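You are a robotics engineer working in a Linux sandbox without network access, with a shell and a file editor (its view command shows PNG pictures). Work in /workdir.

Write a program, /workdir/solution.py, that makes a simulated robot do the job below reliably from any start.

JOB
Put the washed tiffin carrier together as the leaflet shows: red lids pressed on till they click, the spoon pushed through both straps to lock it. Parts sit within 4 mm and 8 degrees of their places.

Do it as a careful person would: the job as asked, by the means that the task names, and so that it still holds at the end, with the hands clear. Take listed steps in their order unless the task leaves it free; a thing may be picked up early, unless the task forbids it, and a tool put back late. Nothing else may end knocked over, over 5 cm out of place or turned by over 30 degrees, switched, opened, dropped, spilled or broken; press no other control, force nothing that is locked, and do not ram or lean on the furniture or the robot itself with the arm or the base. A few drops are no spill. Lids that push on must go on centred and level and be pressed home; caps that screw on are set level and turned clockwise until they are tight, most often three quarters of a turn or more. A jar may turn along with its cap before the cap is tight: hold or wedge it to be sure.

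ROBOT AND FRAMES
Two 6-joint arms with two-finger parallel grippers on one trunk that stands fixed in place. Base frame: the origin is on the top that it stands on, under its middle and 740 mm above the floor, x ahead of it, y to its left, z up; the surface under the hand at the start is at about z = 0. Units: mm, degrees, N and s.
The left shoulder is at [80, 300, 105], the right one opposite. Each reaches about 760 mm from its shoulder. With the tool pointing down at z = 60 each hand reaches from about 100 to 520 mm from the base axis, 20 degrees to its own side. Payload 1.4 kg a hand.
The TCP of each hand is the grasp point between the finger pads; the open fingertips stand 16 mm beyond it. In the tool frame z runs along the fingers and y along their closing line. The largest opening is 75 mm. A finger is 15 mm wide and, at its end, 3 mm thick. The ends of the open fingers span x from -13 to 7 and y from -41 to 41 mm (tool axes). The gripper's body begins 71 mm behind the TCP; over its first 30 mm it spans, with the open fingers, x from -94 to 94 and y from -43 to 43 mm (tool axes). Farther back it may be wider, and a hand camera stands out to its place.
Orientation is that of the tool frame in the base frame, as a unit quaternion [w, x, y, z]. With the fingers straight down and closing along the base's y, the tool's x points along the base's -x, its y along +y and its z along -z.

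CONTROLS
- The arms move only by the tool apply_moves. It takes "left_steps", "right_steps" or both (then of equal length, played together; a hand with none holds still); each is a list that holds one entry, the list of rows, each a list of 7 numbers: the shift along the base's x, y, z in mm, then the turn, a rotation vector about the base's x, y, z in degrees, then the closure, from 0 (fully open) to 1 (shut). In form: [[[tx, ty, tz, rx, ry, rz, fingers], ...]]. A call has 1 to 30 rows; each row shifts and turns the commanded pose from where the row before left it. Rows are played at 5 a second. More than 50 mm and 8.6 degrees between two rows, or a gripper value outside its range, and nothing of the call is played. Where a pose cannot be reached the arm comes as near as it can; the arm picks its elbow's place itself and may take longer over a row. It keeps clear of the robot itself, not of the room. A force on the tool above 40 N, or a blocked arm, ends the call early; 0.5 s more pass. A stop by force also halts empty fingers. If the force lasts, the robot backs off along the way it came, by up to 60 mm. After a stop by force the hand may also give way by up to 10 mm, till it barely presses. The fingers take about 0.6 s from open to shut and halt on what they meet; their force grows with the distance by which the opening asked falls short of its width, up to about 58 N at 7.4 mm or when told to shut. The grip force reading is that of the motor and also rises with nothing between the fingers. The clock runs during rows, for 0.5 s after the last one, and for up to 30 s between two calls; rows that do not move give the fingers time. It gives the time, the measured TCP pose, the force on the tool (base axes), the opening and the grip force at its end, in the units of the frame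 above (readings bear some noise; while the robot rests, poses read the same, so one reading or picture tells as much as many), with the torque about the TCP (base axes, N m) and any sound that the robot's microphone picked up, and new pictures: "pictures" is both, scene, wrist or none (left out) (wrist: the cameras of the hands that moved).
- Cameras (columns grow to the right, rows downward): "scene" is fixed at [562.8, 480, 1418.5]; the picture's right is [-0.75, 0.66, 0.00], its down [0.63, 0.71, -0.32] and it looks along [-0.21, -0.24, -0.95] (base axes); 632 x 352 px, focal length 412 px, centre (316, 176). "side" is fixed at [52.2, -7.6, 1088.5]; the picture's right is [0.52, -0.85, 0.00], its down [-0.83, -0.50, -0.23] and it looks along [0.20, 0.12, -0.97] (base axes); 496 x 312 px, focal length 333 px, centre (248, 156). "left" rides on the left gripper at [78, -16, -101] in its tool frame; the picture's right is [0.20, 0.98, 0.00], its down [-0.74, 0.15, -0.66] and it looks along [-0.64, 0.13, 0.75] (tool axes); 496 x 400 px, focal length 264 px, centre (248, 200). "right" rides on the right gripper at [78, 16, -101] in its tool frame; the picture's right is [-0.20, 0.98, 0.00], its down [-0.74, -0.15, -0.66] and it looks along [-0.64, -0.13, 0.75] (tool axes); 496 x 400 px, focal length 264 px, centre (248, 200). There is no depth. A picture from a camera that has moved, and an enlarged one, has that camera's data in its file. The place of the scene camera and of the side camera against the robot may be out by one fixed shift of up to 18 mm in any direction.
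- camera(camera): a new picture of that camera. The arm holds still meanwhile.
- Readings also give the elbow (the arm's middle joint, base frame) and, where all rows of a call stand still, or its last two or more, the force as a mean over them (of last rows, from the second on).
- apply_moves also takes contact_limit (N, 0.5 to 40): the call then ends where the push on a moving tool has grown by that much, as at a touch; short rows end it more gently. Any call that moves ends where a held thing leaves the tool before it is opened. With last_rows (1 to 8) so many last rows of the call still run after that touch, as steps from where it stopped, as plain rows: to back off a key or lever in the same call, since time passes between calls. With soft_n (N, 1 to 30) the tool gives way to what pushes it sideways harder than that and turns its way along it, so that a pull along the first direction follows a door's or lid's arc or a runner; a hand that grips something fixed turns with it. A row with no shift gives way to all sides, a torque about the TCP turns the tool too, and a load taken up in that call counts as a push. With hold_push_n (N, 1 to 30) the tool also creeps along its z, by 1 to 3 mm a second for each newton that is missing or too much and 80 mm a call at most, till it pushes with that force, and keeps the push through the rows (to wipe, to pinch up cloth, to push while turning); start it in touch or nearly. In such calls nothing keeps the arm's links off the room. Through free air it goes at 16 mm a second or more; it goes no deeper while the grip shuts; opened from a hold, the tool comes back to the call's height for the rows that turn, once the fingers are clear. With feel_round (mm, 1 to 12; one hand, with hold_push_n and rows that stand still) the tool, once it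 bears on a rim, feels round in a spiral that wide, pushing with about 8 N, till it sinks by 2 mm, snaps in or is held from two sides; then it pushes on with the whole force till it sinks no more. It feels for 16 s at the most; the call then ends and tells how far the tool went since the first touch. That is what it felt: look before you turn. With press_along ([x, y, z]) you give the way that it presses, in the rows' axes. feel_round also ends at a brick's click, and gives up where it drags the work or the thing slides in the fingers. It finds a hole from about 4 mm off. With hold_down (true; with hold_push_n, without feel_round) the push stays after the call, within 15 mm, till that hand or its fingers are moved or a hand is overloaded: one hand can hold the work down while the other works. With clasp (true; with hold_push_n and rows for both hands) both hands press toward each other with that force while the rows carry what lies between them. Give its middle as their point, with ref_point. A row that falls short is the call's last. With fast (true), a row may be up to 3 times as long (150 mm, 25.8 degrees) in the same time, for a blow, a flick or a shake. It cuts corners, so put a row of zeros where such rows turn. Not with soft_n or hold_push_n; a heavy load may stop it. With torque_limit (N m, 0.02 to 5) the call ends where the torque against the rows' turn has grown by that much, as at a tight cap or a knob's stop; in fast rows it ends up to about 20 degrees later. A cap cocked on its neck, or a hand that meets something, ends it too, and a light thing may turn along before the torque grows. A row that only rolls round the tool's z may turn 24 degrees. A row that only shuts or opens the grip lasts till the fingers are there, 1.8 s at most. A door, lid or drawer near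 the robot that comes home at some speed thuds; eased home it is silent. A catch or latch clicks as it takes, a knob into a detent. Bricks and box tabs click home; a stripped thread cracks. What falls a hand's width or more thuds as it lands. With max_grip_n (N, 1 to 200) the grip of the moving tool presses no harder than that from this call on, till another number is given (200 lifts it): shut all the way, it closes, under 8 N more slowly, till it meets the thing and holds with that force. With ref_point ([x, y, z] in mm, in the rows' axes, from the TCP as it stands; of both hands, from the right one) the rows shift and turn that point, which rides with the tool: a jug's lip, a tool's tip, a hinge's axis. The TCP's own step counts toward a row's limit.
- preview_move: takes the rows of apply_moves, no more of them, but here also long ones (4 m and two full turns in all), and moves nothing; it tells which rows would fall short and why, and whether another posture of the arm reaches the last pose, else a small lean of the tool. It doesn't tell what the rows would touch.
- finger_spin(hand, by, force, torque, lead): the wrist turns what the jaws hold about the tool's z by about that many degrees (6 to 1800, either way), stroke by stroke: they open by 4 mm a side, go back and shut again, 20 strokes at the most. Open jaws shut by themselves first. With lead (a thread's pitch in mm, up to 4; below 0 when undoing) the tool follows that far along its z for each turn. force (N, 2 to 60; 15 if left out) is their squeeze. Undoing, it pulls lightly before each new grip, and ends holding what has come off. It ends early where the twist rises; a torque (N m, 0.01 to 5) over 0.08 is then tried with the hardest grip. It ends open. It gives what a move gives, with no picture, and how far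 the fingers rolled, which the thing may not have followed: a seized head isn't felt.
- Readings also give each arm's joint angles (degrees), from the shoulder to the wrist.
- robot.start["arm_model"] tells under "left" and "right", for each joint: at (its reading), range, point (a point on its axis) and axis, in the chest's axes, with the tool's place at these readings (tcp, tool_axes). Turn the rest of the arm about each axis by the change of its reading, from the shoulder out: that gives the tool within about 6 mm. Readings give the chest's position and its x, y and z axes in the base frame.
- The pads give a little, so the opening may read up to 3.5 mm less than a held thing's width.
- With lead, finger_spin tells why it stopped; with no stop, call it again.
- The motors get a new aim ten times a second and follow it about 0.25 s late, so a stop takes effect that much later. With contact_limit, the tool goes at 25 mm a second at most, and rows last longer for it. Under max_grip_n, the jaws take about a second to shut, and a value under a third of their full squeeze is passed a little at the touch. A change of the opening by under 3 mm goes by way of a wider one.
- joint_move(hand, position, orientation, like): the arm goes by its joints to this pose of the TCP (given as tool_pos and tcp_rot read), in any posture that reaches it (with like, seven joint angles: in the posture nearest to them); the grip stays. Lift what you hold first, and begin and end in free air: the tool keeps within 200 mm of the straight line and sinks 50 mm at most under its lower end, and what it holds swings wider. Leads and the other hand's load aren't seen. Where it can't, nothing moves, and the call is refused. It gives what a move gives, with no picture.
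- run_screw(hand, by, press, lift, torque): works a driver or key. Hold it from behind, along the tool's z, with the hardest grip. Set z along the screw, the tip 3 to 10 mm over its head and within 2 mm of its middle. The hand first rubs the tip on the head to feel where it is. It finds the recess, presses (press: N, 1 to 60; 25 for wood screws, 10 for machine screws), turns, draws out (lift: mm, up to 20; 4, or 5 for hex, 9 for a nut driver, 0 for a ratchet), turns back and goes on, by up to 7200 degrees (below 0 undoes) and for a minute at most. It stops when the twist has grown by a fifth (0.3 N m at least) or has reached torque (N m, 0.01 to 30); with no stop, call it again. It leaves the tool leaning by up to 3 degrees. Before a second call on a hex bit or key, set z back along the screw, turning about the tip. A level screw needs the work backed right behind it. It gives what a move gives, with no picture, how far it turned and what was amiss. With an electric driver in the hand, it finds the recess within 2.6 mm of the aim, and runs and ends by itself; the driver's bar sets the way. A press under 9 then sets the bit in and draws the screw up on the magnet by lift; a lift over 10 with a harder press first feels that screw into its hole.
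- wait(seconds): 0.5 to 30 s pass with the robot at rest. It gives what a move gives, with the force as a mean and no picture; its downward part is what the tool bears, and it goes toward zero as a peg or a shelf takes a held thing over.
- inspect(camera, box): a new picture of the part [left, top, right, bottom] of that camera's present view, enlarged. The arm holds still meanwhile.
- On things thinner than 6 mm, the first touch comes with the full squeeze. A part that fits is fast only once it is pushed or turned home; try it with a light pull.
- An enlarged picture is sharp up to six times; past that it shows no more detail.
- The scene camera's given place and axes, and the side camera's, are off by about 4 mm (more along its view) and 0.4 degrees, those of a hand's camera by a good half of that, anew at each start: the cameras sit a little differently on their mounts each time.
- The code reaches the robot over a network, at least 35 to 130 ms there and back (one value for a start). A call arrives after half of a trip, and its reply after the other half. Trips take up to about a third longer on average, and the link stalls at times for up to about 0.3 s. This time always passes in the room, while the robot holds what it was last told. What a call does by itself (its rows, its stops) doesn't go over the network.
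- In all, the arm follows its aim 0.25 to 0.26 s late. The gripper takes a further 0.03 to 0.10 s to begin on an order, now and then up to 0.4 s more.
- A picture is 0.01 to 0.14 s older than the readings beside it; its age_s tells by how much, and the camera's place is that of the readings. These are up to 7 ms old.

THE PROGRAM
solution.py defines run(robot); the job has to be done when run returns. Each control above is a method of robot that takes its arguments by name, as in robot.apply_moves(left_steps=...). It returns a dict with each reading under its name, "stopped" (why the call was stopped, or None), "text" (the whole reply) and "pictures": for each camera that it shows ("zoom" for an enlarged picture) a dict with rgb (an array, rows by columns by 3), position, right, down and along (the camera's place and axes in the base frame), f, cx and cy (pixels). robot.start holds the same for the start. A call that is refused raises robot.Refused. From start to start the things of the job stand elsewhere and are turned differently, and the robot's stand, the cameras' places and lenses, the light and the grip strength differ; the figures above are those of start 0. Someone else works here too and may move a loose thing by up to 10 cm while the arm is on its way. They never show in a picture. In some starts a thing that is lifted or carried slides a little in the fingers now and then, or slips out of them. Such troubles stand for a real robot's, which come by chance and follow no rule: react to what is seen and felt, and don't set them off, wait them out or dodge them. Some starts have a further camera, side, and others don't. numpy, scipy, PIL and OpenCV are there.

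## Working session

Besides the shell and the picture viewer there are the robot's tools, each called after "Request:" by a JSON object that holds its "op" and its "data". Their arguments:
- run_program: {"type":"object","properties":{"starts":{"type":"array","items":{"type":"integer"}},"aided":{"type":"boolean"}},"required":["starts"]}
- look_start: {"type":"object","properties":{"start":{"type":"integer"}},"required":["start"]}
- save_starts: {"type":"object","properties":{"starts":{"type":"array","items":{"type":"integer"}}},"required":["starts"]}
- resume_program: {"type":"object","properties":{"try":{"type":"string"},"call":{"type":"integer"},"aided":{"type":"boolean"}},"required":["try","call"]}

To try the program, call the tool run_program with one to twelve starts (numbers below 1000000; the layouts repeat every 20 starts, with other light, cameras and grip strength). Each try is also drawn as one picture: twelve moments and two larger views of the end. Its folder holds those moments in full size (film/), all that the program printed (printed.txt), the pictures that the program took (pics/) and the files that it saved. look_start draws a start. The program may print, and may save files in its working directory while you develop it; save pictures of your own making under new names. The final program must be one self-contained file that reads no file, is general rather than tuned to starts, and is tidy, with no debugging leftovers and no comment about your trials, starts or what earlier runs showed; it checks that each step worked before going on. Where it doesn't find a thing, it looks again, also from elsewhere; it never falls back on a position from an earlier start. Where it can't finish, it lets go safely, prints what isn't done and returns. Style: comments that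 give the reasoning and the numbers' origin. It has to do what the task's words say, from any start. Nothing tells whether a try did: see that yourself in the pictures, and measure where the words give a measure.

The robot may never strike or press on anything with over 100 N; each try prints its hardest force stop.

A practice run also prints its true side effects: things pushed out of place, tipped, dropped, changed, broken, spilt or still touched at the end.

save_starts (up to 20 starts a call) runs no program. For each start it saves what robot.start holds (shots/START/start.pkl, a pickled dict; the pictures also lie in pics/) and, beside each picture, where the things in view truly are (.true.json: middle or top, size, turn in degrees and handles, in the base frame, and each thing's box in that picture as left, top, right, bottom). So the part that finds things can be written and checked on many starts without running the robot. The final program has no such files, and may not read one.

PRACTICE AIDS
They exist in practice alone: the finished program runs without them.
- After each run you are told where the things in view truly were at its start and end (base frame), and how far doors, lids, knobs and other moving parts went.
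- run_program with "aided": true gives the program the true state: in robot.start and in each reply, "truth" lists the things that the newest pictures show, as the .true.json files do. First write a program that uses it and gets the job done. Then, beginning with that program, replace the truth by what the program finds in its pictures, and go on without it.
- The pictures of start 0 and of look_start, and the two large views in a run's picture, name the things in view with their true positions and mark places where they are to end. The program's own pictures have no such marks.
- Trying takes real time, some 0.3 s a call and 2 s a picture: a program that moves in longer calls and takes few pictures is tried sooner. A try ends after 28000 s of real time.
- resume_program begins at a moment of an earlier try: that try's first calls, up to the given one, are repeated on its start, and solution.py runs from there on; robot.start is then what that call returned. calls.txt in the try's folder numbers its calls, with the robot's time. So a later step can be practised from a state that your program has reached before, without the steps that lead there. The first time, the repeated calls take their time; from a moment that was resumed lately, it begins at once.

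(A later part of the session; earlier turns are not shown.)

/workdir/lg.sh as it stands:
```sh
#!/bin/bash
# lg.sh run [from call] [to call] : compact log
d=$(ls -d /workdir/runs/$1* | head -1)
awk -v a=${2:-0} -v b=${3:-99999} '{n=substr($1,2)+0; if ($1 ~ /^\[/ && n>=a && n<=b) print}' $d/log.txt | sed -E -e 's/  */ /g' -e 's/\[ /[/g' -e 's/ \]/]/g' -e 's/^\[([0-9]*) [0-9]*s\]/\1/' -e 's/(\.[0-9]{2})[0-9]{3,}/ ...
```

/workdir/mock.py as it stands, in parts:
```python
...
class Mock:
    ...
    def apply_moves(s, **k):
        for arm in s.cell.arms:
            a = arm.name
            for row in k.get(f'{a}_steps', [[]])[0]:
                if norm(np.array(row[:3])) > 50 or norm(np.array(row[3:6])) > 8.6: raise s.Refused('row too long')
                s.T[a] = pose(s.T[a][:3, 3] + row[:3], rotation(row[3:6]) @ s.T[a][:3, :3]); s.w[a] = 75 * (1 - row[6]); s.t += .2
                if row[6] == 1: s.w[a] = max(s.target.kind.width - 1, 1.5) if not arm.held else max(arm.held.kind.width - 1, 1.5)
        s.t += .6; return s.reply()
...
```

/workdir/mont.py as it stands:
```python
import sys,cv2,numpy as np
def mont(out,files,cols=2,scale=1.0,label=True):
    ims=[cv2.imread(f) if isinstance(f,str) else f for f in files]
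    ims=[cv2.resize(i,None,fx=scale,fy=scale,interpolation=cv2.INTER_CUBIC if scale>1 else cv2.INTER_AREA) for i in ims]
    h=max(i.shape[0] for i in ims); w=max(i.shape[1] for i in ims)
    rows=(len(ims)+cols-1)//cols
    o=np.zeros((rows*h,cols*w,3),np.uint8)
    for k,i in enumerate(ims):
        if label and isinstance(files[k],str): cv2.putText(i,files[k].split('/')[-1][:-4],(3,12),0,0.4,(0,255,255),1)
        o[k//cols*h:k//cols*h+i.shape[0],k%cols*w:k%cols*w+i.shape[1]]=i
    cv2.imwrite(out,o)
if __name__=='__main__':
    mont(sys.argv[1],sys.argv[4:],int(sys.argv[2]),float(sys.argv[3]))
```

Request:
{"op": "run_program", "data": {"starts": [85,62,66,70,81]}}

```text
start 85: the program ran to its end; ended at 778 s after 764 calls; force stops 0; side effects: none; picture: runs/034_start85/film.png
truly, at the start (base frame, mm): tiffin frame middle [304.0, 150.0, 92.0], turned -5.0 degrees; two-well tin middle [290.0, 330.0, 28.0], turned -50.0 degrees; pickle pot middle [379.0, -168.0, 19.0], turned 105.0 degrees; pickle pot middle [236.0, -242.0, 19.0], turned -33.0 degrees; two-well tin middle [290.0, 490.0, 28.0], turned -50.0 degrees; pickle pot middle [258.0, -382.0, 15.0], turned 10.0 degrees; pickle pot middle [452.0, -45.0, 19.0], turned -56.0 degrees; deep grooved tin middle [467.0, 315.0, 33.0], turned 94.0 degrees; long divider middle [495.0, -180.0, 18.0], turned -90.0 degrees; short divider middle [445.0, -180.0, 18.0], turned -90.0 degrees; flat inner lid middle [591.0, -148.0, 7.0], turned -85.0 degrees; black-knobbed lid middle [450.0, 490.0, 15.0], turned -90.0 degrees; carrying handle middle [364.0, -271.0, 32.0], turned -176.0 degrees; locking spoon middle [235.0, -90.0, 14.0], turned -90.0 degrees; pickle pot lid middle [161.0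, 53.0, 5.0], turned -97.0 degrees; pickle pot lid middle [442.0, 97.0, 5.0], turned 167.0 degrees
truly, at the end (base frame, mm): tiffin frame middle [304.0, 150.0, 92.0], turned -5.0 degrees; two-well tin middle [290.0, 330.0, 28.0], turned -50.0 degrees; pickle pot middle [379.0, -168.0, 19.0], turned 105.0 degrees; pickle pot middle [236.0, -242.0, 19.0], turned -33.0 degrees; two-well tin middle [290.0, 490.0, 28.0], turned -50.0 degrees; pickle pot middle [258.0, -382.0, 15.0], turned 10.0 degrees; pickle pot middle [452.0, -45.0, 19.0], turned -56.0 degrees; deep grooved tin middle [467.0, 315.0, 33.0], turned 94.0 degrees; long divider middle [332.0, 3.0, 6.0], turned 179.0 degrees; short divider middle [309.0, -109.0, 6.0], turned 179.0 degrees; flat inner lid middle [591.0, -148.0, 7.0], turned -85.0 degrees; black-knobbed lid middle [450.0, 490.0, 15.0], turned -90.0 degrees; carrying handle middle [364.0, -271.0, 32.0], turned -176.0 degrees; locking spoon middle [235.0, -90.0, 14.0], turned -90.0 degrees; pickle pot lid middle [161.0, 53.0, 5.0], turned -97.0 degrees; pickle pot lid middle [442.0, 97.0, 5.0], turned 167.0 degrees
15 the fingers closed to 0.0 mm on the short divider
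cycles 17

start 62: the program ran to its end; ended at 91 s after 55 calls; force stops 0; side effects: tiffin long is still touched; picture: runs/034_start62/film.png
truly, at the start (base frame, mm): tiffin frame middle [350.0, 150.0, 92.0], turned -90.0 degrees; two-well tin middle [290.0, 330.0, 28.0], turned -50.0 degrees; pickle pot middle [483.0, 186.0, 15.0], turned -3.0 degrees; pickle pot middle [237.0, 120.0, 15.0], turned -42.0 degrees; two-well tin middle [290.0, 490.0, 28.0], turned -50.0 degrees; pickle pot middle [377.0, -380.0, 15.0], turned -59.0 degrees; pickle pot middle [127.0, -93.0, 15.0], turned 102.0 degrees; deep grooved tin middle [450.0, 330.0, 33.0], turned -50.0 degrees; long divider middle [495.0, -180.0, 18.0], turned -90.0 degrees; short divider middle [445.0, -180.0, 18.0], turned -90.0 degrees; flat inner lid middle [468.0, -25.0, 11.0], turned -90.0 degrees; black-knobbed lid middle [450.0, 490.0, 15.0], turned -90.0 degrees; carrying handle middle [309.0, -263.0, 32.0], turned 21.0 degrees; locking spoon middle [235.0, -90.0, 14.0], turned -90.0 degrees; pickle pot lid middle [108.0, 79.0, 5.0], turned 47.0 degrees; pickle pot lid middle [340.0, 2.0, 9.0], turned 48.0 degrees
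truly, at the end (base frame, mm): tiffin frame middle [350.0, 150.0, 92.0], turned -90.0 degrees; two-well tin middle [290.0, 330.0, 28.0], turned -50.0 degrees; pickle pot middle [483.0, 186.0, 15.0], turned -3.0 degrees; pickle pot middle [237.0, 120.0, 15.0], turned -42.0 degrees; two-well tin middle [290.0, 490.0, 28.0], turned -50.0 degrees; pickle pot middle [377.0, -380.0, 15.0], turned -59.0 degrees; pickle pot middle [127.0, -93.0, 15.0], turned 102.0 degrees; deep grooved tin middle [450.0, 330.0, 33.0], turned -50.0 degrees; long divider middle [498.0, -180.0, 106.0], turned -90.0 degrees; short divider middle [445.0, -180.0, 18.0], turned -90.0 degrees; flat inner lid middle [468.0, -25.0, 11.0], turned -90.0 degrees; black-knobbed lid middle [450.0, 490.0, 15.0], turned -90.0 degrees; carrying handle middle [309.0, -263.0, 32.0], turned 21.0 degrees; locking spoon middle [235.0, -90.0, 14.0], turned -90.0 degrees; pickle pot lid middle [108.0, 79.0, 5.0], turned 47.0 degrees; pickle pot lid middle [340.0, 2.0, 9.0], turned 48.0 degrees
0 there is no place to put the long divider down
cycles 0

start 66: the program ran to its end; ended at 776 s after 742 calls; force stops 0; side effects: none; picture: runs/034_start66/film.png
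truly, at the start (base frame, mm): tiffin frame middle [350.0, 150.0, 92.0], turned -90.0 degrees; two-well tin middle [290.0, 330.0, 28.0], turned -50.0 degrees; pickle pot middle [382.0, -149.0, 19.0], turned 89.0 degrees; pickle pot middle [212.0, 179.0, 15.0], turned 25.0 degrees; two-well tin middle [290.0, 490.0, 28.0], turned -50.0 degrees; pickle pot middle [106.0, 63.0, 15.0], turned 37.0 degrees; pickle pot middle [136.0, -34.0, 15.0], turned -17.0 degrees; deep grooved tin middle [450.0, 330.0, 33.0], turned -50.0 degrees; long divider middle [495.0, -180.0, 18.0], turned -90.0 degrees; short divider middle [445.0, -180.0, 18.0], turned -90.0 degrees; flat inner lid middle [468.0, -25.0, 11.0], turned -90.0 degrees; black-knobbed lid middle [450.0, 490.0, 15.0], turned -90.0 degrees; carrying handle middle [297.0, -384.0, 28.0], turned 20.0 degrees; locking spoon middle [235.0, -90.0, 14.0], turned -90.0 degrees; pickle pot lid middle [368.0, 15.0, 9.0], turned -90.0 degrees; pickle pot lid middle [339.0, -68.0, 9.0], turned 13.0 degrees
truly, at the end (base frame, mm): tiffin frame middle [350.0, 150.0, 92.0], turned -90.0 degrees; two-well tin middle [290.0, 330.0, 28.0], turned -50.0 degrees; pickle pot middle [382.0, -149.0, 19.0], turned 89.0 degrees; pickle pot middle [212.0, 179.0, 15.0], turned 25.0 degrees; two-well tin middle [290.0, 490.0, 28.0], turned -50.0 degrees; pickle pot middle [106.0, 63.0, 15.0], turned 37.0 degrees; pickle pot middle [136.0, -34.0, 15.0], turned -17.0 degrees; deep grooved tin middle [450.0, 330.0, 33.0], turned -50.0 degrees; long divider middle [306.0, -255.0, 18.0], turned -180.0 degrees; short divider middle [149.0, -133.0, 14.0], turned -180.0 degrees; flat inner lid middle [468.0, -25.0, 11.0], turned -90.0 degrees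; black-knobbed lid middle [450.0, 490.0, 15.0], turned -90.0 degrees; carrying handle middle [297.0, -384.0, 28.0], turned 20.0 degrees; locking spoon middle [235.0, -90.0, 14.0], turned -90.0 degrees; pickle pot lid middle [368.0, 15.0, 9.0], turned -90.0 degrees; pickle pot lid middle [339.0, -68.0, 9.0], turned 13.0 degrees
cycles 18

start 70: the program ran to its end; ended at 872 s after 769 calls; force stops 0; side effects: none; picture: runs/034_start70/film.png
truly, at the start (base frame, mm): tiffin frame middle [350.0, 150.0, 92.0], turned -90.0 degrees; two-well tin middle [290.0, 330.0, 28.0], turned -50.0 degrees; pickle pot middle [366.0, -134.0, 19.0], turned -12.0 degrees; pickle pot middle [204.0, 133.0, 15.0], turned -44.0 degrees; two-well tin middle [290.0, 490.0, 28.0], turned -50.0 degrees; pickle pot middle [62.0, -159.0, 15.0], turned 35.0 degrees; pickle pot middle [295.0, -219.0, 19.0], turned -90.0 degrees; deep grooved tin middle [450.0, 330.0, 33.0], turned -50.0 degrees; long divider middle [495.0, -180.0, 18.0], turned -90.0 degrees; short divider middle [445.0, -180.0, 18.0], turned -90.0 degrees; flat inner lid middle [468.0, -25.0, 11.0], turned -90.0 degrees; black-knobbed lid middle [450.0, 490.0, 15.0], turned -90.0 degrees; carrying handle middle [340.0, -287.0, 32.0], turned 0.0 degrees; locking spoon middle [235.0, -90.0, 14.0], turned -90.0 degrees; pickle pot lid middle [648.0, -118.0, 5.0], turned -14.0 degrees; pickle pot lid middle [314.0, -6.0, 9.0], turned -163.0 degrees
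truly, at the end (base frame, mm): tiffin frame middle [350.0, 150.0, 92.0], turned -90.0 degrees; two-well tin middle [290.0, 330.0, 28.0], turned -50.0 degrees; pickle pot middle [366.0, -134.0, 19.0], turned -11.0 degrees; pickle pot middle [204.0, 133.0, 15.0], turned -44.0 degrees; two-well tin middle [290.0, 490.0, 28.0], turned -50.0 degrees; pickle pot middle [62.0, -159.0, 15.0], turned 35.0 degrees; pickle pot middle [295.0, -219.0, 19.0], turned -90.0 degrees; deep grooved tin middle [450.0, 330.0, 33.0], turned -50.0 degrees; long divider middle [129.0, -59.0, 14.0], turned 0.0 degrees; short divider middle [148.0, 40.0, 14.0], turned 179.0 degrees; flat inner lid middle [468.0, -25.0, 11.0], turned -90.0 degrees; black-knobbed lid middle [450.0, 490.0, 15.0], turned -90.0 degrees; carrying handle middle [340.0, -287.0, 32.0], turned 0.0 degrees; locking spoon middle [235.0, -90.0, 14.0], turned -90.0 degrees; pickle pot lid middle [648.0, -118.0, 5.0], turned -14.0 degrees; pickle pot lid middle [314.0, -6.0, 9.0], turned -163.0 degrees
cycles 18

start 81: the program ran to its end; ended at 847 s after 770 calls; force stops 0; side effects: none; picture: runs/034_start81/film.png
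truly, at the start (base frame, mm): tiffin frame middle [350.0, 150.0, 92.0], turned -90.0 degrees; two-well tin middle [290.0, 330.0, 28.0], turned -50.0 degrees; pickle pot middle [246.0, 113.0, 15.0], turned 122.0 degrees; pickle pot middle [72.0, 89.0, 15.0], turned -161.0 degrees; two-well tin middle [290.0, 490.0, 28.0], turned -50.0 degrees; pickle pot middle [295.0, -141.0, 19.0], turned -90.0 degrees; pickle pot middle [212.0, -373.0, 15.0], turned 88.0 degrees; deep grooved tin middle [450.0, 330.0, 33.0], turned -50.0 degrees; long divider middle [495.0, -180.0, 18.0], turned -90.0 degrees; short divider middle [445.0, -180.0, 18.0], turned -90.0 degrees; flat inner lid middle [629.0, -222.0, 7.0], turned 123.0 degrees; black-knobbed lid middle [450.0, 490.0, 15.0], turned -90.0 degrees; carrying handle middle [340.0, -287.0, 32.0], turned 0.0 degrees; locking spoon middle [235.0, -90.0, 14.0], turned -90.0 degrees; pickle pot lid middle [368.0, 15.0, 9.0], turned -90.0 degrees; pickle pot lid middle [161.0, 118.0, 5.0], turned -108.0 degrees
truly, at the end (base frame, mm): tiffin frame middle [350.0, 150.0, 92.0], turned -90.0 degrees; two-well tin middle [290.0, 330.0, 28.0], turned -50.0 degrees; pickle pot middle [246.0, 113.0, 15.0], turned 122.0 degrees; pickle pot middle [72.0, 89.0, 15.0], turned -161.0 degrees; two-well tin middle [290.0, 490.0, 28.0], turned -50.0 degrees; pickle pot middle [296.0, -141.0, 19.0], turned -90.0 degrees; pickle pot middle [212.0, -373.0, 15.0], turned 88.0 degrees; deep grooved tin middle [450.0, 330.0, 33.0], turned -50.0 degrees; long divider middle [135.0, -96.0, 14.0], turned 180.0 degrees; short divider middle [452.0, -56.0, 18.0], turned -1.0 degrees; flat inner lid middle [629.0, -222.0, 7.0], turned 123.0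 degrees; black-knobbed lid middle [450.0, 490.0, 15.0], turned -90.0 degrees; carrying handle middle [341.0, -287.0, 32.0], turned 0.0 degrees; locking spoon middle [236.0, -90.0, 14.0], turned -90.0 degrees; pickle pot lid middle [369.0, 15.0, 9.0], turned -90.0 degrees; pickle pot lid middle [161.0, 118.0, 5.0], turned -108.0 degrees
cycles 18
```

```bash
cd /workdir; cat tmp/f1.txt | grep -E "SEED|no hand|Error" | cut -c1-150; for s in 85 66 70 81; do echo == $s; W=150 ./lg.sh 034_start$s | grep -E "after|width|TROUBLE" | tr '\n' ';' | sed -e 's/after True//g' -e 's/width/w/g' | cut -c1-1100; echo; done
```

```text
   TROUBLE no hand gets a good hold on the red lid
   TROUBLE no hand gets a good hold on the red lid
   TROUBLE no hand gets a good hold on the red lid
   TROUBLE no hand gets a good hold on the red lid
   TROUBLE no hand gets a good hold on the red lid
   TROUBLE no hand gets a good hold on the red lid
   TROUBLE no hand gets a good hold on the red lid
   TROUBLE no hand gets a good hold on the red lid
   TROUBLE no hand gets a good hold on the red lid
   TROUBLE no hand gets a good hold on the red lid
   TROUBLE no hand gets a good hold on the red lid
SEED 120 FAILED no hand gets a good hold on the red lid calls 731 cpu 24
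SEED 121 DONE calls 905 cpu 32
   TROUBLE no hand gets a good hold on the long divider
   TROUBLE no hand gets a good hold on the long divider
   TROUBLE no hand gets a good hold on the long divider
   TROUBLE no hand gets a good hold on the long divider
   TROUBLE no hand gets a good hold on the long divider
   TROUBLE no hand gets a good hold on the long divider
   TROUBLE no hand gets a good hold on the long divider
   TROUBLE no hand gets a good hold on the long divider
   TROUBLE no hand gets a good hold on the long divider
   TROUBLE no hand gets a good hold on the long divider
   TROUBLE no hand gets a good hold on the long divider
   TROUBLE no hand gets a good hold on the long divider
SEED 122 FAILED no hand gets a good hold on the long divider calls 274 cpu 11
   TROUBLE no hand gets a good hold on the two-well tin
   TROUBLE no hand gets a good hold on the two-well tin
   TROUBLE no hand gets a good hold on the two-well tin
   TROUBLE no hand gets a good hold on the two-well tin
   TROUBLE no hand gets a good hold on the two-well tin
   TROUBLE no hand gets a good hold on the two-well tin
   TROUBLE no hand gets a good hold on the two-well tin
   TROUBLE no hand gets a good hold on the two-well tin
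   TROUBLE no hand gets a good hold on the two-well tin
   TROUBLE no hand gets a good hold on the two-well tin
   TROUBLE no hand gets a good hold on the two-well tin
   TROUBLE no hand gets a good hold on the two-well tin
SEED 123 FAILED no hand gets a good hold on the two-well tin calls 31 cpu 5
SEED 124 DONE calls 789 cpu 29
SEED 125 DONE calls 937 cpu 32
SEED 126 DONE calls 914 cpu 28
SEED 127 DONE calls 828 cpu 29
SEED 128 DONE calls 910 cpu 29
SEED 129 DONE calls 825 cpu 32
   TROUBLE no hand gets a good hold on the red lid
   TROUBLE no hand gets a good hold on the red lid
   TROUBLE no hand gets a good hold on the red lid
   TROUBLE no hand gets a good hold on the red lid
   TROUBLE no hand gets a good hold on the red lid
   TROUBLE no hand gets a good hold on the red lid
   TROUBLE no hand gets a good hold on the red lid
   TROUBLE no hand gets a good hold on the red lid
   TROUBLE no hand gets a good hold on the red lid
   TROUBLE no hand gets a good hold on the red lid
   TROUBLE no hand gets a good hold on the red lid
   TROUBLE no hand gets a good hold on the red lid
SEED 130 FAILED no hand gets a good hold on the red lid calls 685 cpu 22
SEED 131 DONE calls 847 cpu 30
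SEED 132 DONE calls 934 cpu 69
SEED 133 DONE calls 871 cpu 35
SEED 134 DONE calls 947 cpu 35
SEED 135 DONE calls 916 cpu 33
SEED 136 DONE calls 805 cpu 32
SEED 137 DONE calls 785 cpu 33
SEED 138 DONE calls 873 cpu 34
SEED 139 DONE calls 797 cpu 32
SEED 140 DONE calls 947 cpu 32
SEED 141 DONE calls 981 cpu 35
SEED 142 DONE calls 916 cpu 33
   TROUBLE no hand gets a good hold on the long divider
   TROUBLE no hand gets a good hold on the long divider
   TROUBLE no hand gets a good hold on the long divider
   TROUBLE no hand gets a good hold on the long divider
   TROUBLE no hand gets a good hold on the long divider
   TROUBLE no hand gets a good hold on the long divider
   TROUBLE no hand gets a good hold on the long divider
   TROUBLE no hand gets a good hold on the long divider
   TROUBLE no hand gets a good hold on the long divider
   TROUBLE no hand gets a good hold on the long divider
   TROUBLE no hand gets a good hold on the long divider
   TROUBLE no hand gets a good hold on the long divider
SEED 143 FAILED no hand gets a good hold on the long divider calls 322 cpu 39
SEED 144 DONE calls 829 cpu 34
SEED 145 DONE calls 957 cpu 34
SEED 146 DONE calls 919 cpu 34
SEED 147 DONE calls 784 cpu 30
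SEED 148 DONE calls 925 cpu 26
SEED 149 DONE calls 799 cpu 27
SEED 150 DONE calls 919 cpu 31
SEED 151 DONE calls 844 cpu 30
SEED 152 DONE calls 849 cpu 56
SEED 153 DONE calls 900 cpu 28
SEED 154 DONE calls 942 cpu 29
SEED 155 DONE calls 893 cpu 31
SEED 156 DONE calls 801 cpu 35
== 85
88 w 2.0;113  [-0. 1.3 0.03 0.09];130 w 2.0;153  [-0.01 1.39 0.01 0.05];171 w 2.0;195  [0. 0.61 0.04 0.09];212 w 2.0;235  [0.01 1.08 0.02 0.14];250 w 2.0;273  [-0.03 1.37 0.02 0.21];290 w 2.0;313  [0. 3.73 0.05 0.2];329 w 2.0;353  [-0. 1.56 0.03 0.45];369 w 2.0;392  [0.06 1.11 0.31 0.25];407 w 2.0;431  [-0.01 3.48 0.11 0.3];447 w 2.0;472  [-0.08 1.37 0.13 0.06];488 w 2.0;512  [-0.07 2.18 0.15 0.23];527 w 2.2;549  [-0.07 0.18 0.12 0.51];565 w 2.2;587  [-0.07 2.77 0.12 0.19];605 w 2.2;629  [-0.1 1.28 0.19 0.06];645 w 2.2;669  [0.47 5.25 6.72 1.04];683 TROUBLE the fingers closed to 0.0 mm on the short divider;701 w 2.0;726  [0.01 0.8 0.03 0.03];741 w 1.8;764  [-2.5 8. 5.36 0.3];

== 66
59 w 2.2;83  [-0.06 1.22 0.14 0.2];98 w 2.2;121  [-0.05 0.26 0.03 0.12];136 w 2.2;159  [-0.03 0.36 0.05 0.01];174 w 2.2;197  [-0.03 0.44 0.04 0.52];212 w 2.2;235  [-0.05 0.73 0.06 0.06];251 w 2.2;274  [-0.04 1.01 0.11 0.11];290 w 1.8;313  [-0.03 0.02 0.07 0.39];328 w 2.2;351  [-0. 0.71 0.07 0.];365 w 2.2;388  [-0.02 0.65 0.08 0.];403 w 2.2;427  [0.02 1.35 0.17 0.09];441 w 2.2;464  [-0. 1.8 0.46 0.57];481 w 2.2;503  [0.06 2.35 0.09 0.13];519 w 2.2;542  [0.07 2.36 0.11 0.54];558 w 2.2;582  [0.03 1. 0.16 0.1];602 w 2.2;624  [0.05 2.1 0.03 0.26];640 w 2.2;664  [0.02 1.36 0.22 0.38];679 w 2.2;701  [0.05 0.54 0.09 0.34];719 w 2.2;742  [0.02 1.65 0.09 0.34];

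== 70
54 w 2.0;78  [-0.03 0.5 0.07 0.44];93 w 2.0;116  [0.01 1.55 0.11 0.12];132 w 2.0;156  [0. 1.22 0.03 0.04];172 w 2.0;195  [-0.01 0.25 0.08 0.04];210 w 2.0;234  [-0.03 0.09 0.05 0.14];251 w 2.0;274  [0.02 1.39 0.03 0.38];291 w 2.0;313  [-0. 1.36 0.06 0.62];328 w 2.0;352  [-0.01 0.32 0.04 0.22];366 w 2.0;391  [0.02 1.54 0.05 0.24];405 w 2.2;429  [-0.01 0.96 0.05 0.39];446 w 2.0;471  [-0.05 0.3 0.1 0.12];487 w 2.2;513  [0.02 2.14 0.03 0.38];531 w 2.2;557  [-0.01 1.19 0.03 0.17];574 w 2.2;598  [-0.01 0.68 0.03 0.36];615 w 2.2;640  [0.02 1.64 0.1 0.5];659 w 2.0;685  [-0.01 1.4 0.07 0.55];702 w 2.2;728  [-0.01 0.89 0.08 0.45];744 w 2.2;769  [0. 1.73 0.1 0.28];

== 81
57 w 1.9;82  [-0.03 1.24 0.1 0.15];98 w 1.9;123  [-0.04 1.53 0.06 0.03];140 w 1.9;164  [-0.02 1.53 0.06 0.08];180 w 1.9;203  [0.02 0.82 0.05 0.23];217 w 1.9;241  [-0.04 0.89 0.07 0.13];259 w 1.9;283  [0.01 0.4 0.13 0.19];298 w 1.9;321  [-0.04 0.75 0.12 0.35];338 w 1.9;361  [0.03 1.21 0.05 0.45];375 w 1.9;398  [-0.06 1.45 0.01 0.09];413 w 2.2;437  [-0.05 0.3 0.2 0.73];452 w 2.2;475  [-0.07 0.89 0.07 0.22];490 w 2.2;515  [-0.05 2.37 0.06 0.24];533 w 2.2;558  [-0.06 0.53 0.04 0.46];573 w 2.2;598  [-0.03 1.86 0.13 0.14];619 w 2.2;643  [-0.02 1.33 0.12 0.34];662 w 2.2;686  [-0.04 1.2 0.07 0.06];704 w 2.2;729  [-0.06 0.61 0.07 0.04];747 w 2.2;770  [-0.03 0.57 0.06 0.17];
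```

```bash
cd /workdir && W=150 ./lg.sh 034_start85 645 684; echo; W=150 ./lg.sh 034_start85 741 770;  echo; W=150 ./lg.sh 034_start85 300 313; W=150 ./lg.sh 034_start85 420 431; sed -n 660,669p runs/034_start85/calls.txt;  S=1.0 C=3 python3 vs.py 034_start85 657 669 673 753 764 313
```

```text
645 glide r z=99.1 miss [-1.5 -0.1 0.4] 0.3 F [-1. 0. -3.] 
645 width 2.2
645 PLACE right short divider
647 see 647 short divider: OK 0.95/1/109 [1.5 -0.2 0.2 0.1 -0.8 -0.1] sd [1.9 0.5 1.]
647 way 0 0 12.0
649 see 649 short divider: OK 0.96/0/109 [0.3 -0.1 -0.2 0. -0.2 0.] sd [1. 0.2 0.7]
650 glide r z=64.0 miss [-1.8 0.1 -0.3] 0.5 F [-4. -3. -2.] 
651 glide r z=46.0 miss [1. 1.3 0.] 0.7 F [0. 0. 2.] 
652 glide r z=28.0 miss [1.2 1.2 0.5] 0.6 F [2. 1. 1.] 
653 glide r z=10.0 miss [-0.5 1. -0.6] 0.5 F [-0. -0. 1.] 
655 see 655 short divider: OK 0.95/0/109 [0.2 -0.1 -0.1 0. -0. -0.] sd [0.8 0.2 0.7]
656 glide r z=8.0 miss [0.2 0.6 0.5] 0.4 F [3. 2. 1.] 
657 glide r z=6.0 miss [-0.4 -0. -0.7] 0.5 F [-0. -0. 2.] 
658 glide r z=4.0 miss [0.3 0.3 -0.9] 0.4 F [-2. -2. -0.] 
659 glide r z=2.0 miss [0.5 0.1 -2.1] 0.5 F [-1. -1. 7.] 
660 glide r z=-0.0 miss [0.3 0.6 -3.1] 0.5 F [-2. -0. 12.] 
663 glide r z=25.4 miss [1. 0.7 -1.2] 0.3 F [-0. 0. 3.] 
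666 glide r z=56.7 miss [-1.7 -0.3 0.1] 0.4 F [-0. 0. -4.] 
667 glide r z=86.7 miss [-0.1 -0.2 0.2] 0.2 F [0. -1. -3.] 
669 see 669 short divider: OK 0.53/2/195 0.80/2/200 [5. 2.1 0.5 -6.3 -2.2 0.9] sd [2.2 2.2 0.8]
669 after True [0.47 5.25 6.72 1.04]
669 PICK right short divider
673 see 673 short divider: OK 0.78/1/200 0.76/1/201 [1.1 0.3 1.9 0.1 0.3 -0.1] sd [3.3 0.4 3.6]
674 glide r z=87.0 miss [-0. -0.2 0.5] 0.2 F [-1. -0. 1.] 
675 glide r z=72.9 miss [0.3 1.3 0.1] 0.4 F [-1. -1. 2.] 
676 glide r z=58.9 miss [-0.2 -0.4 -0.1] 0.4 F [-0. -1. 2.] 
678 see 678 short divider: OK 0.71/25/196 0.70/12/197 [0.3 -0.3 -7.2 -1.1 -4.8 -0.2] sd [2.9 0.6 3.4]
679 glide r z=50.8 miss [0.9 0.4 1.1] 0.5 F [3. 3. 2.] 
680 glide r z=50.8 miss [-0. 0. 1.] 0.3 F [1. 1. -2.] 
681 glide r z=35.9 miss [-1. -1.4 -0.9] 0.3 F [1. 0. 2.] 
682 glide r z=32.9 miss [0.6 0.1 0.3] 0.4 F [2. 2. -0.] 
683 TROUBLE the fingers closed to 0.0 mm on the short divider

741 glide r z=99.5 miss [-0.3 -0.3 1.4] 0.1 F [-0. -0. -3.] 
741 width 1.8
741 PLACE right long divider
743 see 743 long divider: OK 0.97/1/117 [-0.2 0.1 -0.8 -0.1 -1. -0.1] sd [1.9 0.5 1.]
743 way 0 0 12.0
745 see 745 long divider: OK 0.97/0/117 [0.3 -0. -0.2 0. -0.2 0.] sd [0.9 0.2 0.8]
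746 glide r z=64.0 miss [-1. 0.3 -1.] 0.5 F [-4. -4. -1.] 
747 glide r z=46.0 miss [-0. 0.9 -1.8] 0.4 F [-1. 0. 2.] 
748 glide r z=28.0 miss [0.7 -0.7 -0.7] 0.4 F [-0. -1. 2.] 
749 glide r z=10.0 miss [0.9 1.2 1.5] 0.5 F [-1. -0. 2.] 
751 see 751 long divider: OK 0.96/0/117 [0.1 0. -0.2 0. -0. 0.] sd [0.7 0.2 0.7]
752 glide r z=8.0 miss [0.4 0.7 -0.1] 0.4 F [-0. -0. 1.] 
753 glide r z=6.0 miss [-0.5 -0.8 0.2] 0.6 F [-0. 0. 2.] 
754 glide r z=4.0 miss [-1.2 -0.6 -1.2] 0.6 F [-6. -3. 2.] 
755 glide r z=2.0 miss [-1.3 -0.3 -2.5] 0.5 F [1. 2. 13.] 
758 glide r z=25.3 miss [0.7 -0.3 0.5] 0.3 F [-0. 0. 3.] 
761 glide r z=54.9 miss [-0.7 -1.5 0.2] 0.3 F [0. 0. -3.] 
762 glide r z=84.9 miss [-0.8 -0.8 0.7] 0.3 F [0. 0. -3.] 
764 see 764 long divider: OK 0.64/43/207 0.79/4/224 [8.2 1. -2.6 -5.3 -0.9 -0.3] sd [2.2 2.2 0.8]
764 after True [-2.5 8. 5.36 0.3]

300 glide r z=8.0 miss [1.3 1.1 0.9] 0.3 F [2. 2. 2.] 
301 glide r z=6.0 miss [0.7 0.6 -0.9] 0.3 F [-2. -1. -0.] 
302 glide r z=4.0 miss [-1.3 -0.6 -0.6] 0.3 F [-4. -3. -1.] 
303 glide r z=2.0 miss [-1.4 -1.3 -1.8] 0.4 F [2. 3. 7.] 
304 glide r z=-0.0 miss [-1. -1.7 -3.] 0.6 F [4. 3. 11.] 
307 glide r z=24.9 miss [0.9 -0.2 -0.7] 0.2 F [1. -1. 2.] 
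310 glide r z=53.9 miss [0.6 -0.1 0.6] 0.3 F [0. 1. -3.] 
311 glide r z=83.9 miss [-1.1 -1.2 0.3] 0.3 F [-1. -2. -2.] 
313 see 313 long divider: OK 0.89/4/215 [2. 3.8 0. 0.1 0. -0.2] sd [2.3 2.3 0.9]
313 after True [0. 3.73 0.05 0.2]
313 PICK right long divider
420 glide r z=4.0 miss [-1.9 -0.9 -1.] 0.5 F [1. 0. 2.] 
421 glide r z=2.0 miss [-1.7 -1.6 -1.6] 0.6 F [2. 3. 7.] 
422 glide r z=-0.0 miss [-0.7 -2.1 -2.9] 0.7 F [-3. -4. 8.] 
425 glide r z=25.2 miss [0. 0.4 -1.] 0.3 F [-1. -1. 2.] 
428 glide r z=55.6 miss [-0.8 -1.5 -0.1] 0.3 F [1. 1. -2.] 
429 glide r z=85.6 miss [-0.8 -0.6 0.4] 0.3 F [1. 0. -2.] 
431 see 431 long divider: OK 0.86/3/215 [2.2 3.2 -0. -0.1 0.1 0.3] sd [2.2 2.2 0.8]
431 after True [-0.01 3.48 0.11 0.3]
431 PICK right short divider
660 672.6 s apply_moves
661 673.4 s apply_moves
662 675.0 s apply_moves
663 676.0 s apply_moves
664 677.0 s apply_moves
665 678.6 s apply_moves
666 680.0 s apply_moves
667 681.5 s apply_moves
668 682.6 s wait
669 682.7 s camera
```

View /workdir/tmp/a.png

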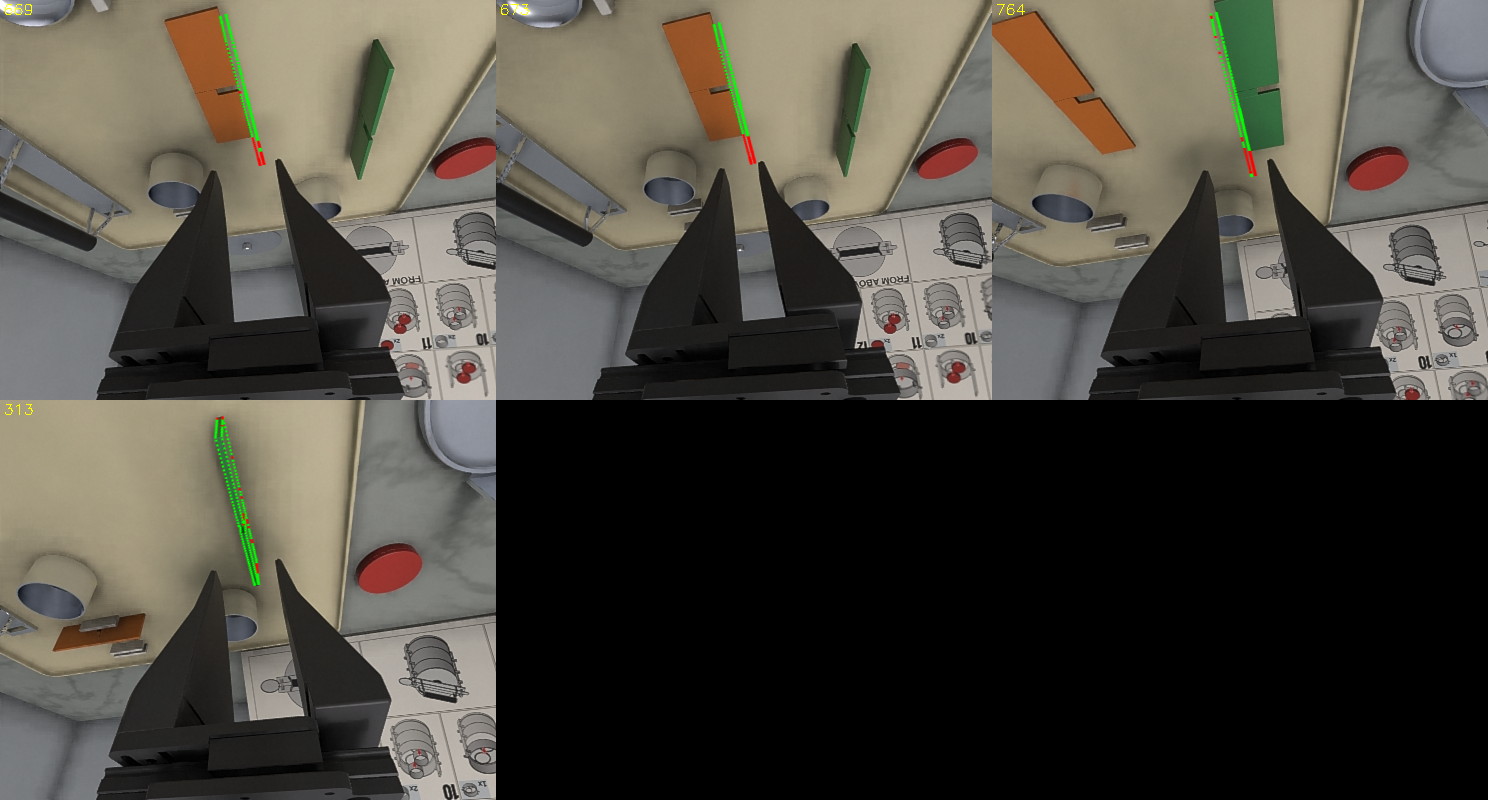

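```bash
cd /workdir && grep -v TROUBLE tmp/f1.txt | grep -B8 FAILED | grep -v REFIND | cut -c1-120; cat > solution.py <<'E'
import numpy as np
def run(robot):
    if robot.start['time_s'] < 1: return
    def opening(w): return robot.apply_moves(right_steps=[[[0, 0, 0, 0, 0, 0, 1 - w / 75]] * 2])
    def truth(tag):
        r = robot.camera(camera='right')
        for x in r.get('truth', ()):
            if x['name'] == 'short divider': print(tag, x['centre'], 'tilt', x['tilt'], 'yaw', x['yaw'])
    truth('pinched')
    for shut in (0, 2.6, 4.6):
        for k in range(8):
            r = opening(13); truth(f"shut {shut} w {r['right_grip_width']:.1f} tool {np.round(r['right_tool_pos'], 1)}")
            r = opening(shut)
E
```

```text
   shove pot [ 112. -107.    0.] -> [156. -97.   0.]
   shove red lid [ 655. -144.    0.] -> [ 685. -110.    0.]
SEED 120 FAILED no hand gets a good hold on the red lid calls 731 cpu 24
--
   shove red lid [368.  15.   4.] -> [312.  14.   4.]
   shove red lid [ 391. -365.    0.] -> [ 304. -356.    0.]
SEED 121 DONE calls 905 cpu 32
   shove red lid [340.   2.   4.] -> [366. -45.   4.]
SEED 122 FAILED no hand gets a good hold on the long divider calls 274 cpu 11
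   shove frame [229. 152.   0.] -> [194. 158.   0.]
SEED 123 FAILED no hand gets a good hold on the two-well tin calls 31 cpu 5
--
SEED 129 DONE calls 825 cpu 32
   shove red lid [475. 103.   0.] -> [504. 138.   0.]
   shove flat lid [468. -25.   4.] -> [441. -84.   4.]
   shove pot [ 295. -219.    4.] -> [ 313. -172.    4.]
SEED 130 FAILED no hand gets a good hold on the red lid calls 685 cpu 22
--
   shove red lid [ 322. -164.    4.] -> [ 398. -151.    4.]
SEED 142 DONE calls 916 cpu 33
   move frame left 1.7 [250. 160.   0.] 30.0 25
   shove pot [ 57. -89.   0.] -> [ 126. -100.    0.]
   shove pot [ 579. -146.    0.] -> [ 634. -189.    0.]
SEED 143 FAILED no hand gets a good hold on the long divider calls 322 cpu 39
```

Request:
{"op": "resume_program", "data": {"try": "034_start85", "call": 664, "aided": true}}

```text
start 85: the program ran to its end; ended at 736 s after 73 calls; force stops 0; side effects: none; picture: runs/035_start85/film.png
truly, at the start (base frame, mm): tiffin frame middle [304.0, 150.0, 92.0], turned -5.0 degrees; two-well tin middle [290.0, 330.0, 28.0], turned -50.0 degrees; pickle pot middle [379.0, -168.0, 19.0], turned 105.0 degrees; pickle pot middle [236.0, -242.0, 19.0], turned -33.0 degrees; two-well tin middle [290.0, 490.0, 28.0], turned -50.0 degrees; pickle pot middle [258.0, -382.0, 15.0], turned 10.0 degrees; pickle pot middle [452.0, -45.0, 19.0], turned -56.0 degrees; deep grooved tin middle [467.0, 315.0, 33.0], turned 94.0 degrees; long divider middle [495.0, -180.0, 18.0], turned -90.0 degrees; short divider middle [445.0, -180.0, 18.0], turned -90.0 degrees; flat inner lid middle [591.0, -148.0, 7.0], turned -85.0 degrees; black-knobbed lid middle [450.0, 490.0, 15.0], turned -90.0 degrees; carrying handle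 middle [364.0, -271.0, 32.0], turned -176.0 degrees; locking spoon middle [235.0, -90.0, 14.0], turned -90.0 degrees; pickle pot lid middle [161.0, 53.0, 5.0], turned -97.0 degrees; pickle pot lid middle [442.0, 97.0, 5.0], turned 167.0 degrees
truly, at the end (base frame, mm): tiffin frame middle [304.0, 150.0, 92.0], turned -5.0 degrees; two-well tin middle [290.0, 330.0, 28.0], turned -50.0 degrees; pickle pot middle [379.0, -168.0, 19.0], turned 105.0 degrees; pickle pot middle [236.0, -242.0, 19.0], turned -33.0 degrees; two-well tin middle [290.0, 490.0, 28.0], turned -50.0 degrees; pickle pot middle [258.0, -382.0, 15.0], turned 10.0 degrees; pickle pot middle [452.0, -45.0, 19.0], turned -56.0 degrees; deep grooved tin middle [467.0, 315.0, 33.0], turned 94.0 degrees; long divider middle [352.0, -12.0, 18.0], turned 180.0 degrees; short divider middle [310.0, -93.0, 18.0], turned 180.0 degrees; flat inner lid middle [591.0, -148.0, 7.0], turned -85.0 degrees; black-knobbed lid middle [450.0, 490.0, 15.0], turned -90.0 degrees; carrying handle middle [364.0, -271.0, 32.0], turned -176.0 degrees; locking spoon middle [235.0, -90.0, 14.0], turned -90.0 degrees; pickle pot lid middle [161.0, 53.0, 5.0], turned -97.0 degrees; pickle pot lid middle [442.0, 97.0, 5.0], turned 167.0 degrees
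pinched [310.0, -93.0, 18.0] tilt 0 yaw 179.0
shut 0 w 13.4 tool [306.9 -85.   30.8] [310.0, -91.0, 18.0] tilt 11 yaw 179.0
shut 0 w 13.4 tool [307.  -84.8  30.9] [310.0, -93.0, 18.0] tilt 0 yaw 179.0
shut 0 w 13.4 tool [307.  -84.8  30.9] [310.0, -96.0, 18.0] tilt 11 yaw 180.0
shut 0 w 13.4 tool [307.1 -84.7  31. ] [310.0, -96.0, 18.0] tilt 11 yaw 180.0
shut 0 w 13.4 tool [307.2 -84.5  31.2] [310.0, -96.0, 18.0] tilt 11 yaw 180.0
shut 0 w 13.4 tool [307.  -85.5  30.4] [310.0, -93.0, 18.0] tilt 0 yaw 180.0
shut 0 w 13.4 tool [307.  -85.   30.4] [310.0, -93.0, 18.0] tilt 0 yaw 180.0
shut 0 w 13.4 tool [306.9 -84.7  30.6] [310.0, -93.0, 18.0] tilt 0 yaw 180.0
shut 2.6 w 13.4 tool [306.9 -84.6  30.6] [310.0, -93.0, 18.0] tilt 0 yaw 180.0
shut 2.6 w 13.0 tool [307.2 -85.2  30.6] [310.0, -93.0, 18.0] tilt 0 yaw 180.0
shut 2.6 w 12.8 tool [307.1 -85.   30.6] [310.0, -93.0, 18.0] tilt 0 yaw 180.0
shut 2.6 w 12.8 tool [307.  -84.8  30.6] [310.0, -93.0, 18.0] tilt 0 yaw 180.0
shut 2.6 w 12.8 tool [306.9 -84.8  30.6] [310.0, -93.0, 18.0] tilt 0 yaw 180.0
shut 2.6 w 12.8 tool [306.9 -84.7  30.6] [310.0, -93.0, 18.0] tilt 0 yaw 180.0
shut 2.6 w 12.8 tool [306.8 -84.7  30.6] [310.0, -93.0, 18.0] tilt 0 yaw 180.0
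shut 2.6 w 12.8 tool [306.8 -84.7  30.6] [310.0, -93.0, 18.0] tilt 0 yaw 180.0
shut 4.6 w 12.8 tool [306.8 -84.7  30.6] [310.0, -93.0, 18.0] tilt 0 yaw 180.0
shut 4.6 w 12.8 tool [306.8 -84.7  30.6] [310.0, -93.0, 18.0] tilt 0 yaw 180.0
shut 4.6 w 12.6 tool [306.8 -84.7  30.6] [310.0, -93.0, 18.0] tilt 0 yaw 180.0
shut 4.6 w 13.2 tool [306.8 -84.7  30.6] [310.0, -93.0, 18.0] tilt 0 yaw 180.0
shut 4.6 w 12.6 tool [306.8 -84.6  30.6] [310.0, -93.0, 18.0] tilt 0 yaw 180.0
shut 4.6 w 13.2 tool [307.1 -85.2  30.6] [310.0, -93.0, 18.0] tilt 0 yaw 180.0
shut 4.6 w 12.6 tool [307.  -85.   30.6] [310.0, -93.0, 18.0] tilt 0 yaw 180.0
shut 4.6 w 13.4 tool [306.9 -84.8  30.6] [310.0, -93.0, 18.0] tilt 0 yaw 180.0
```

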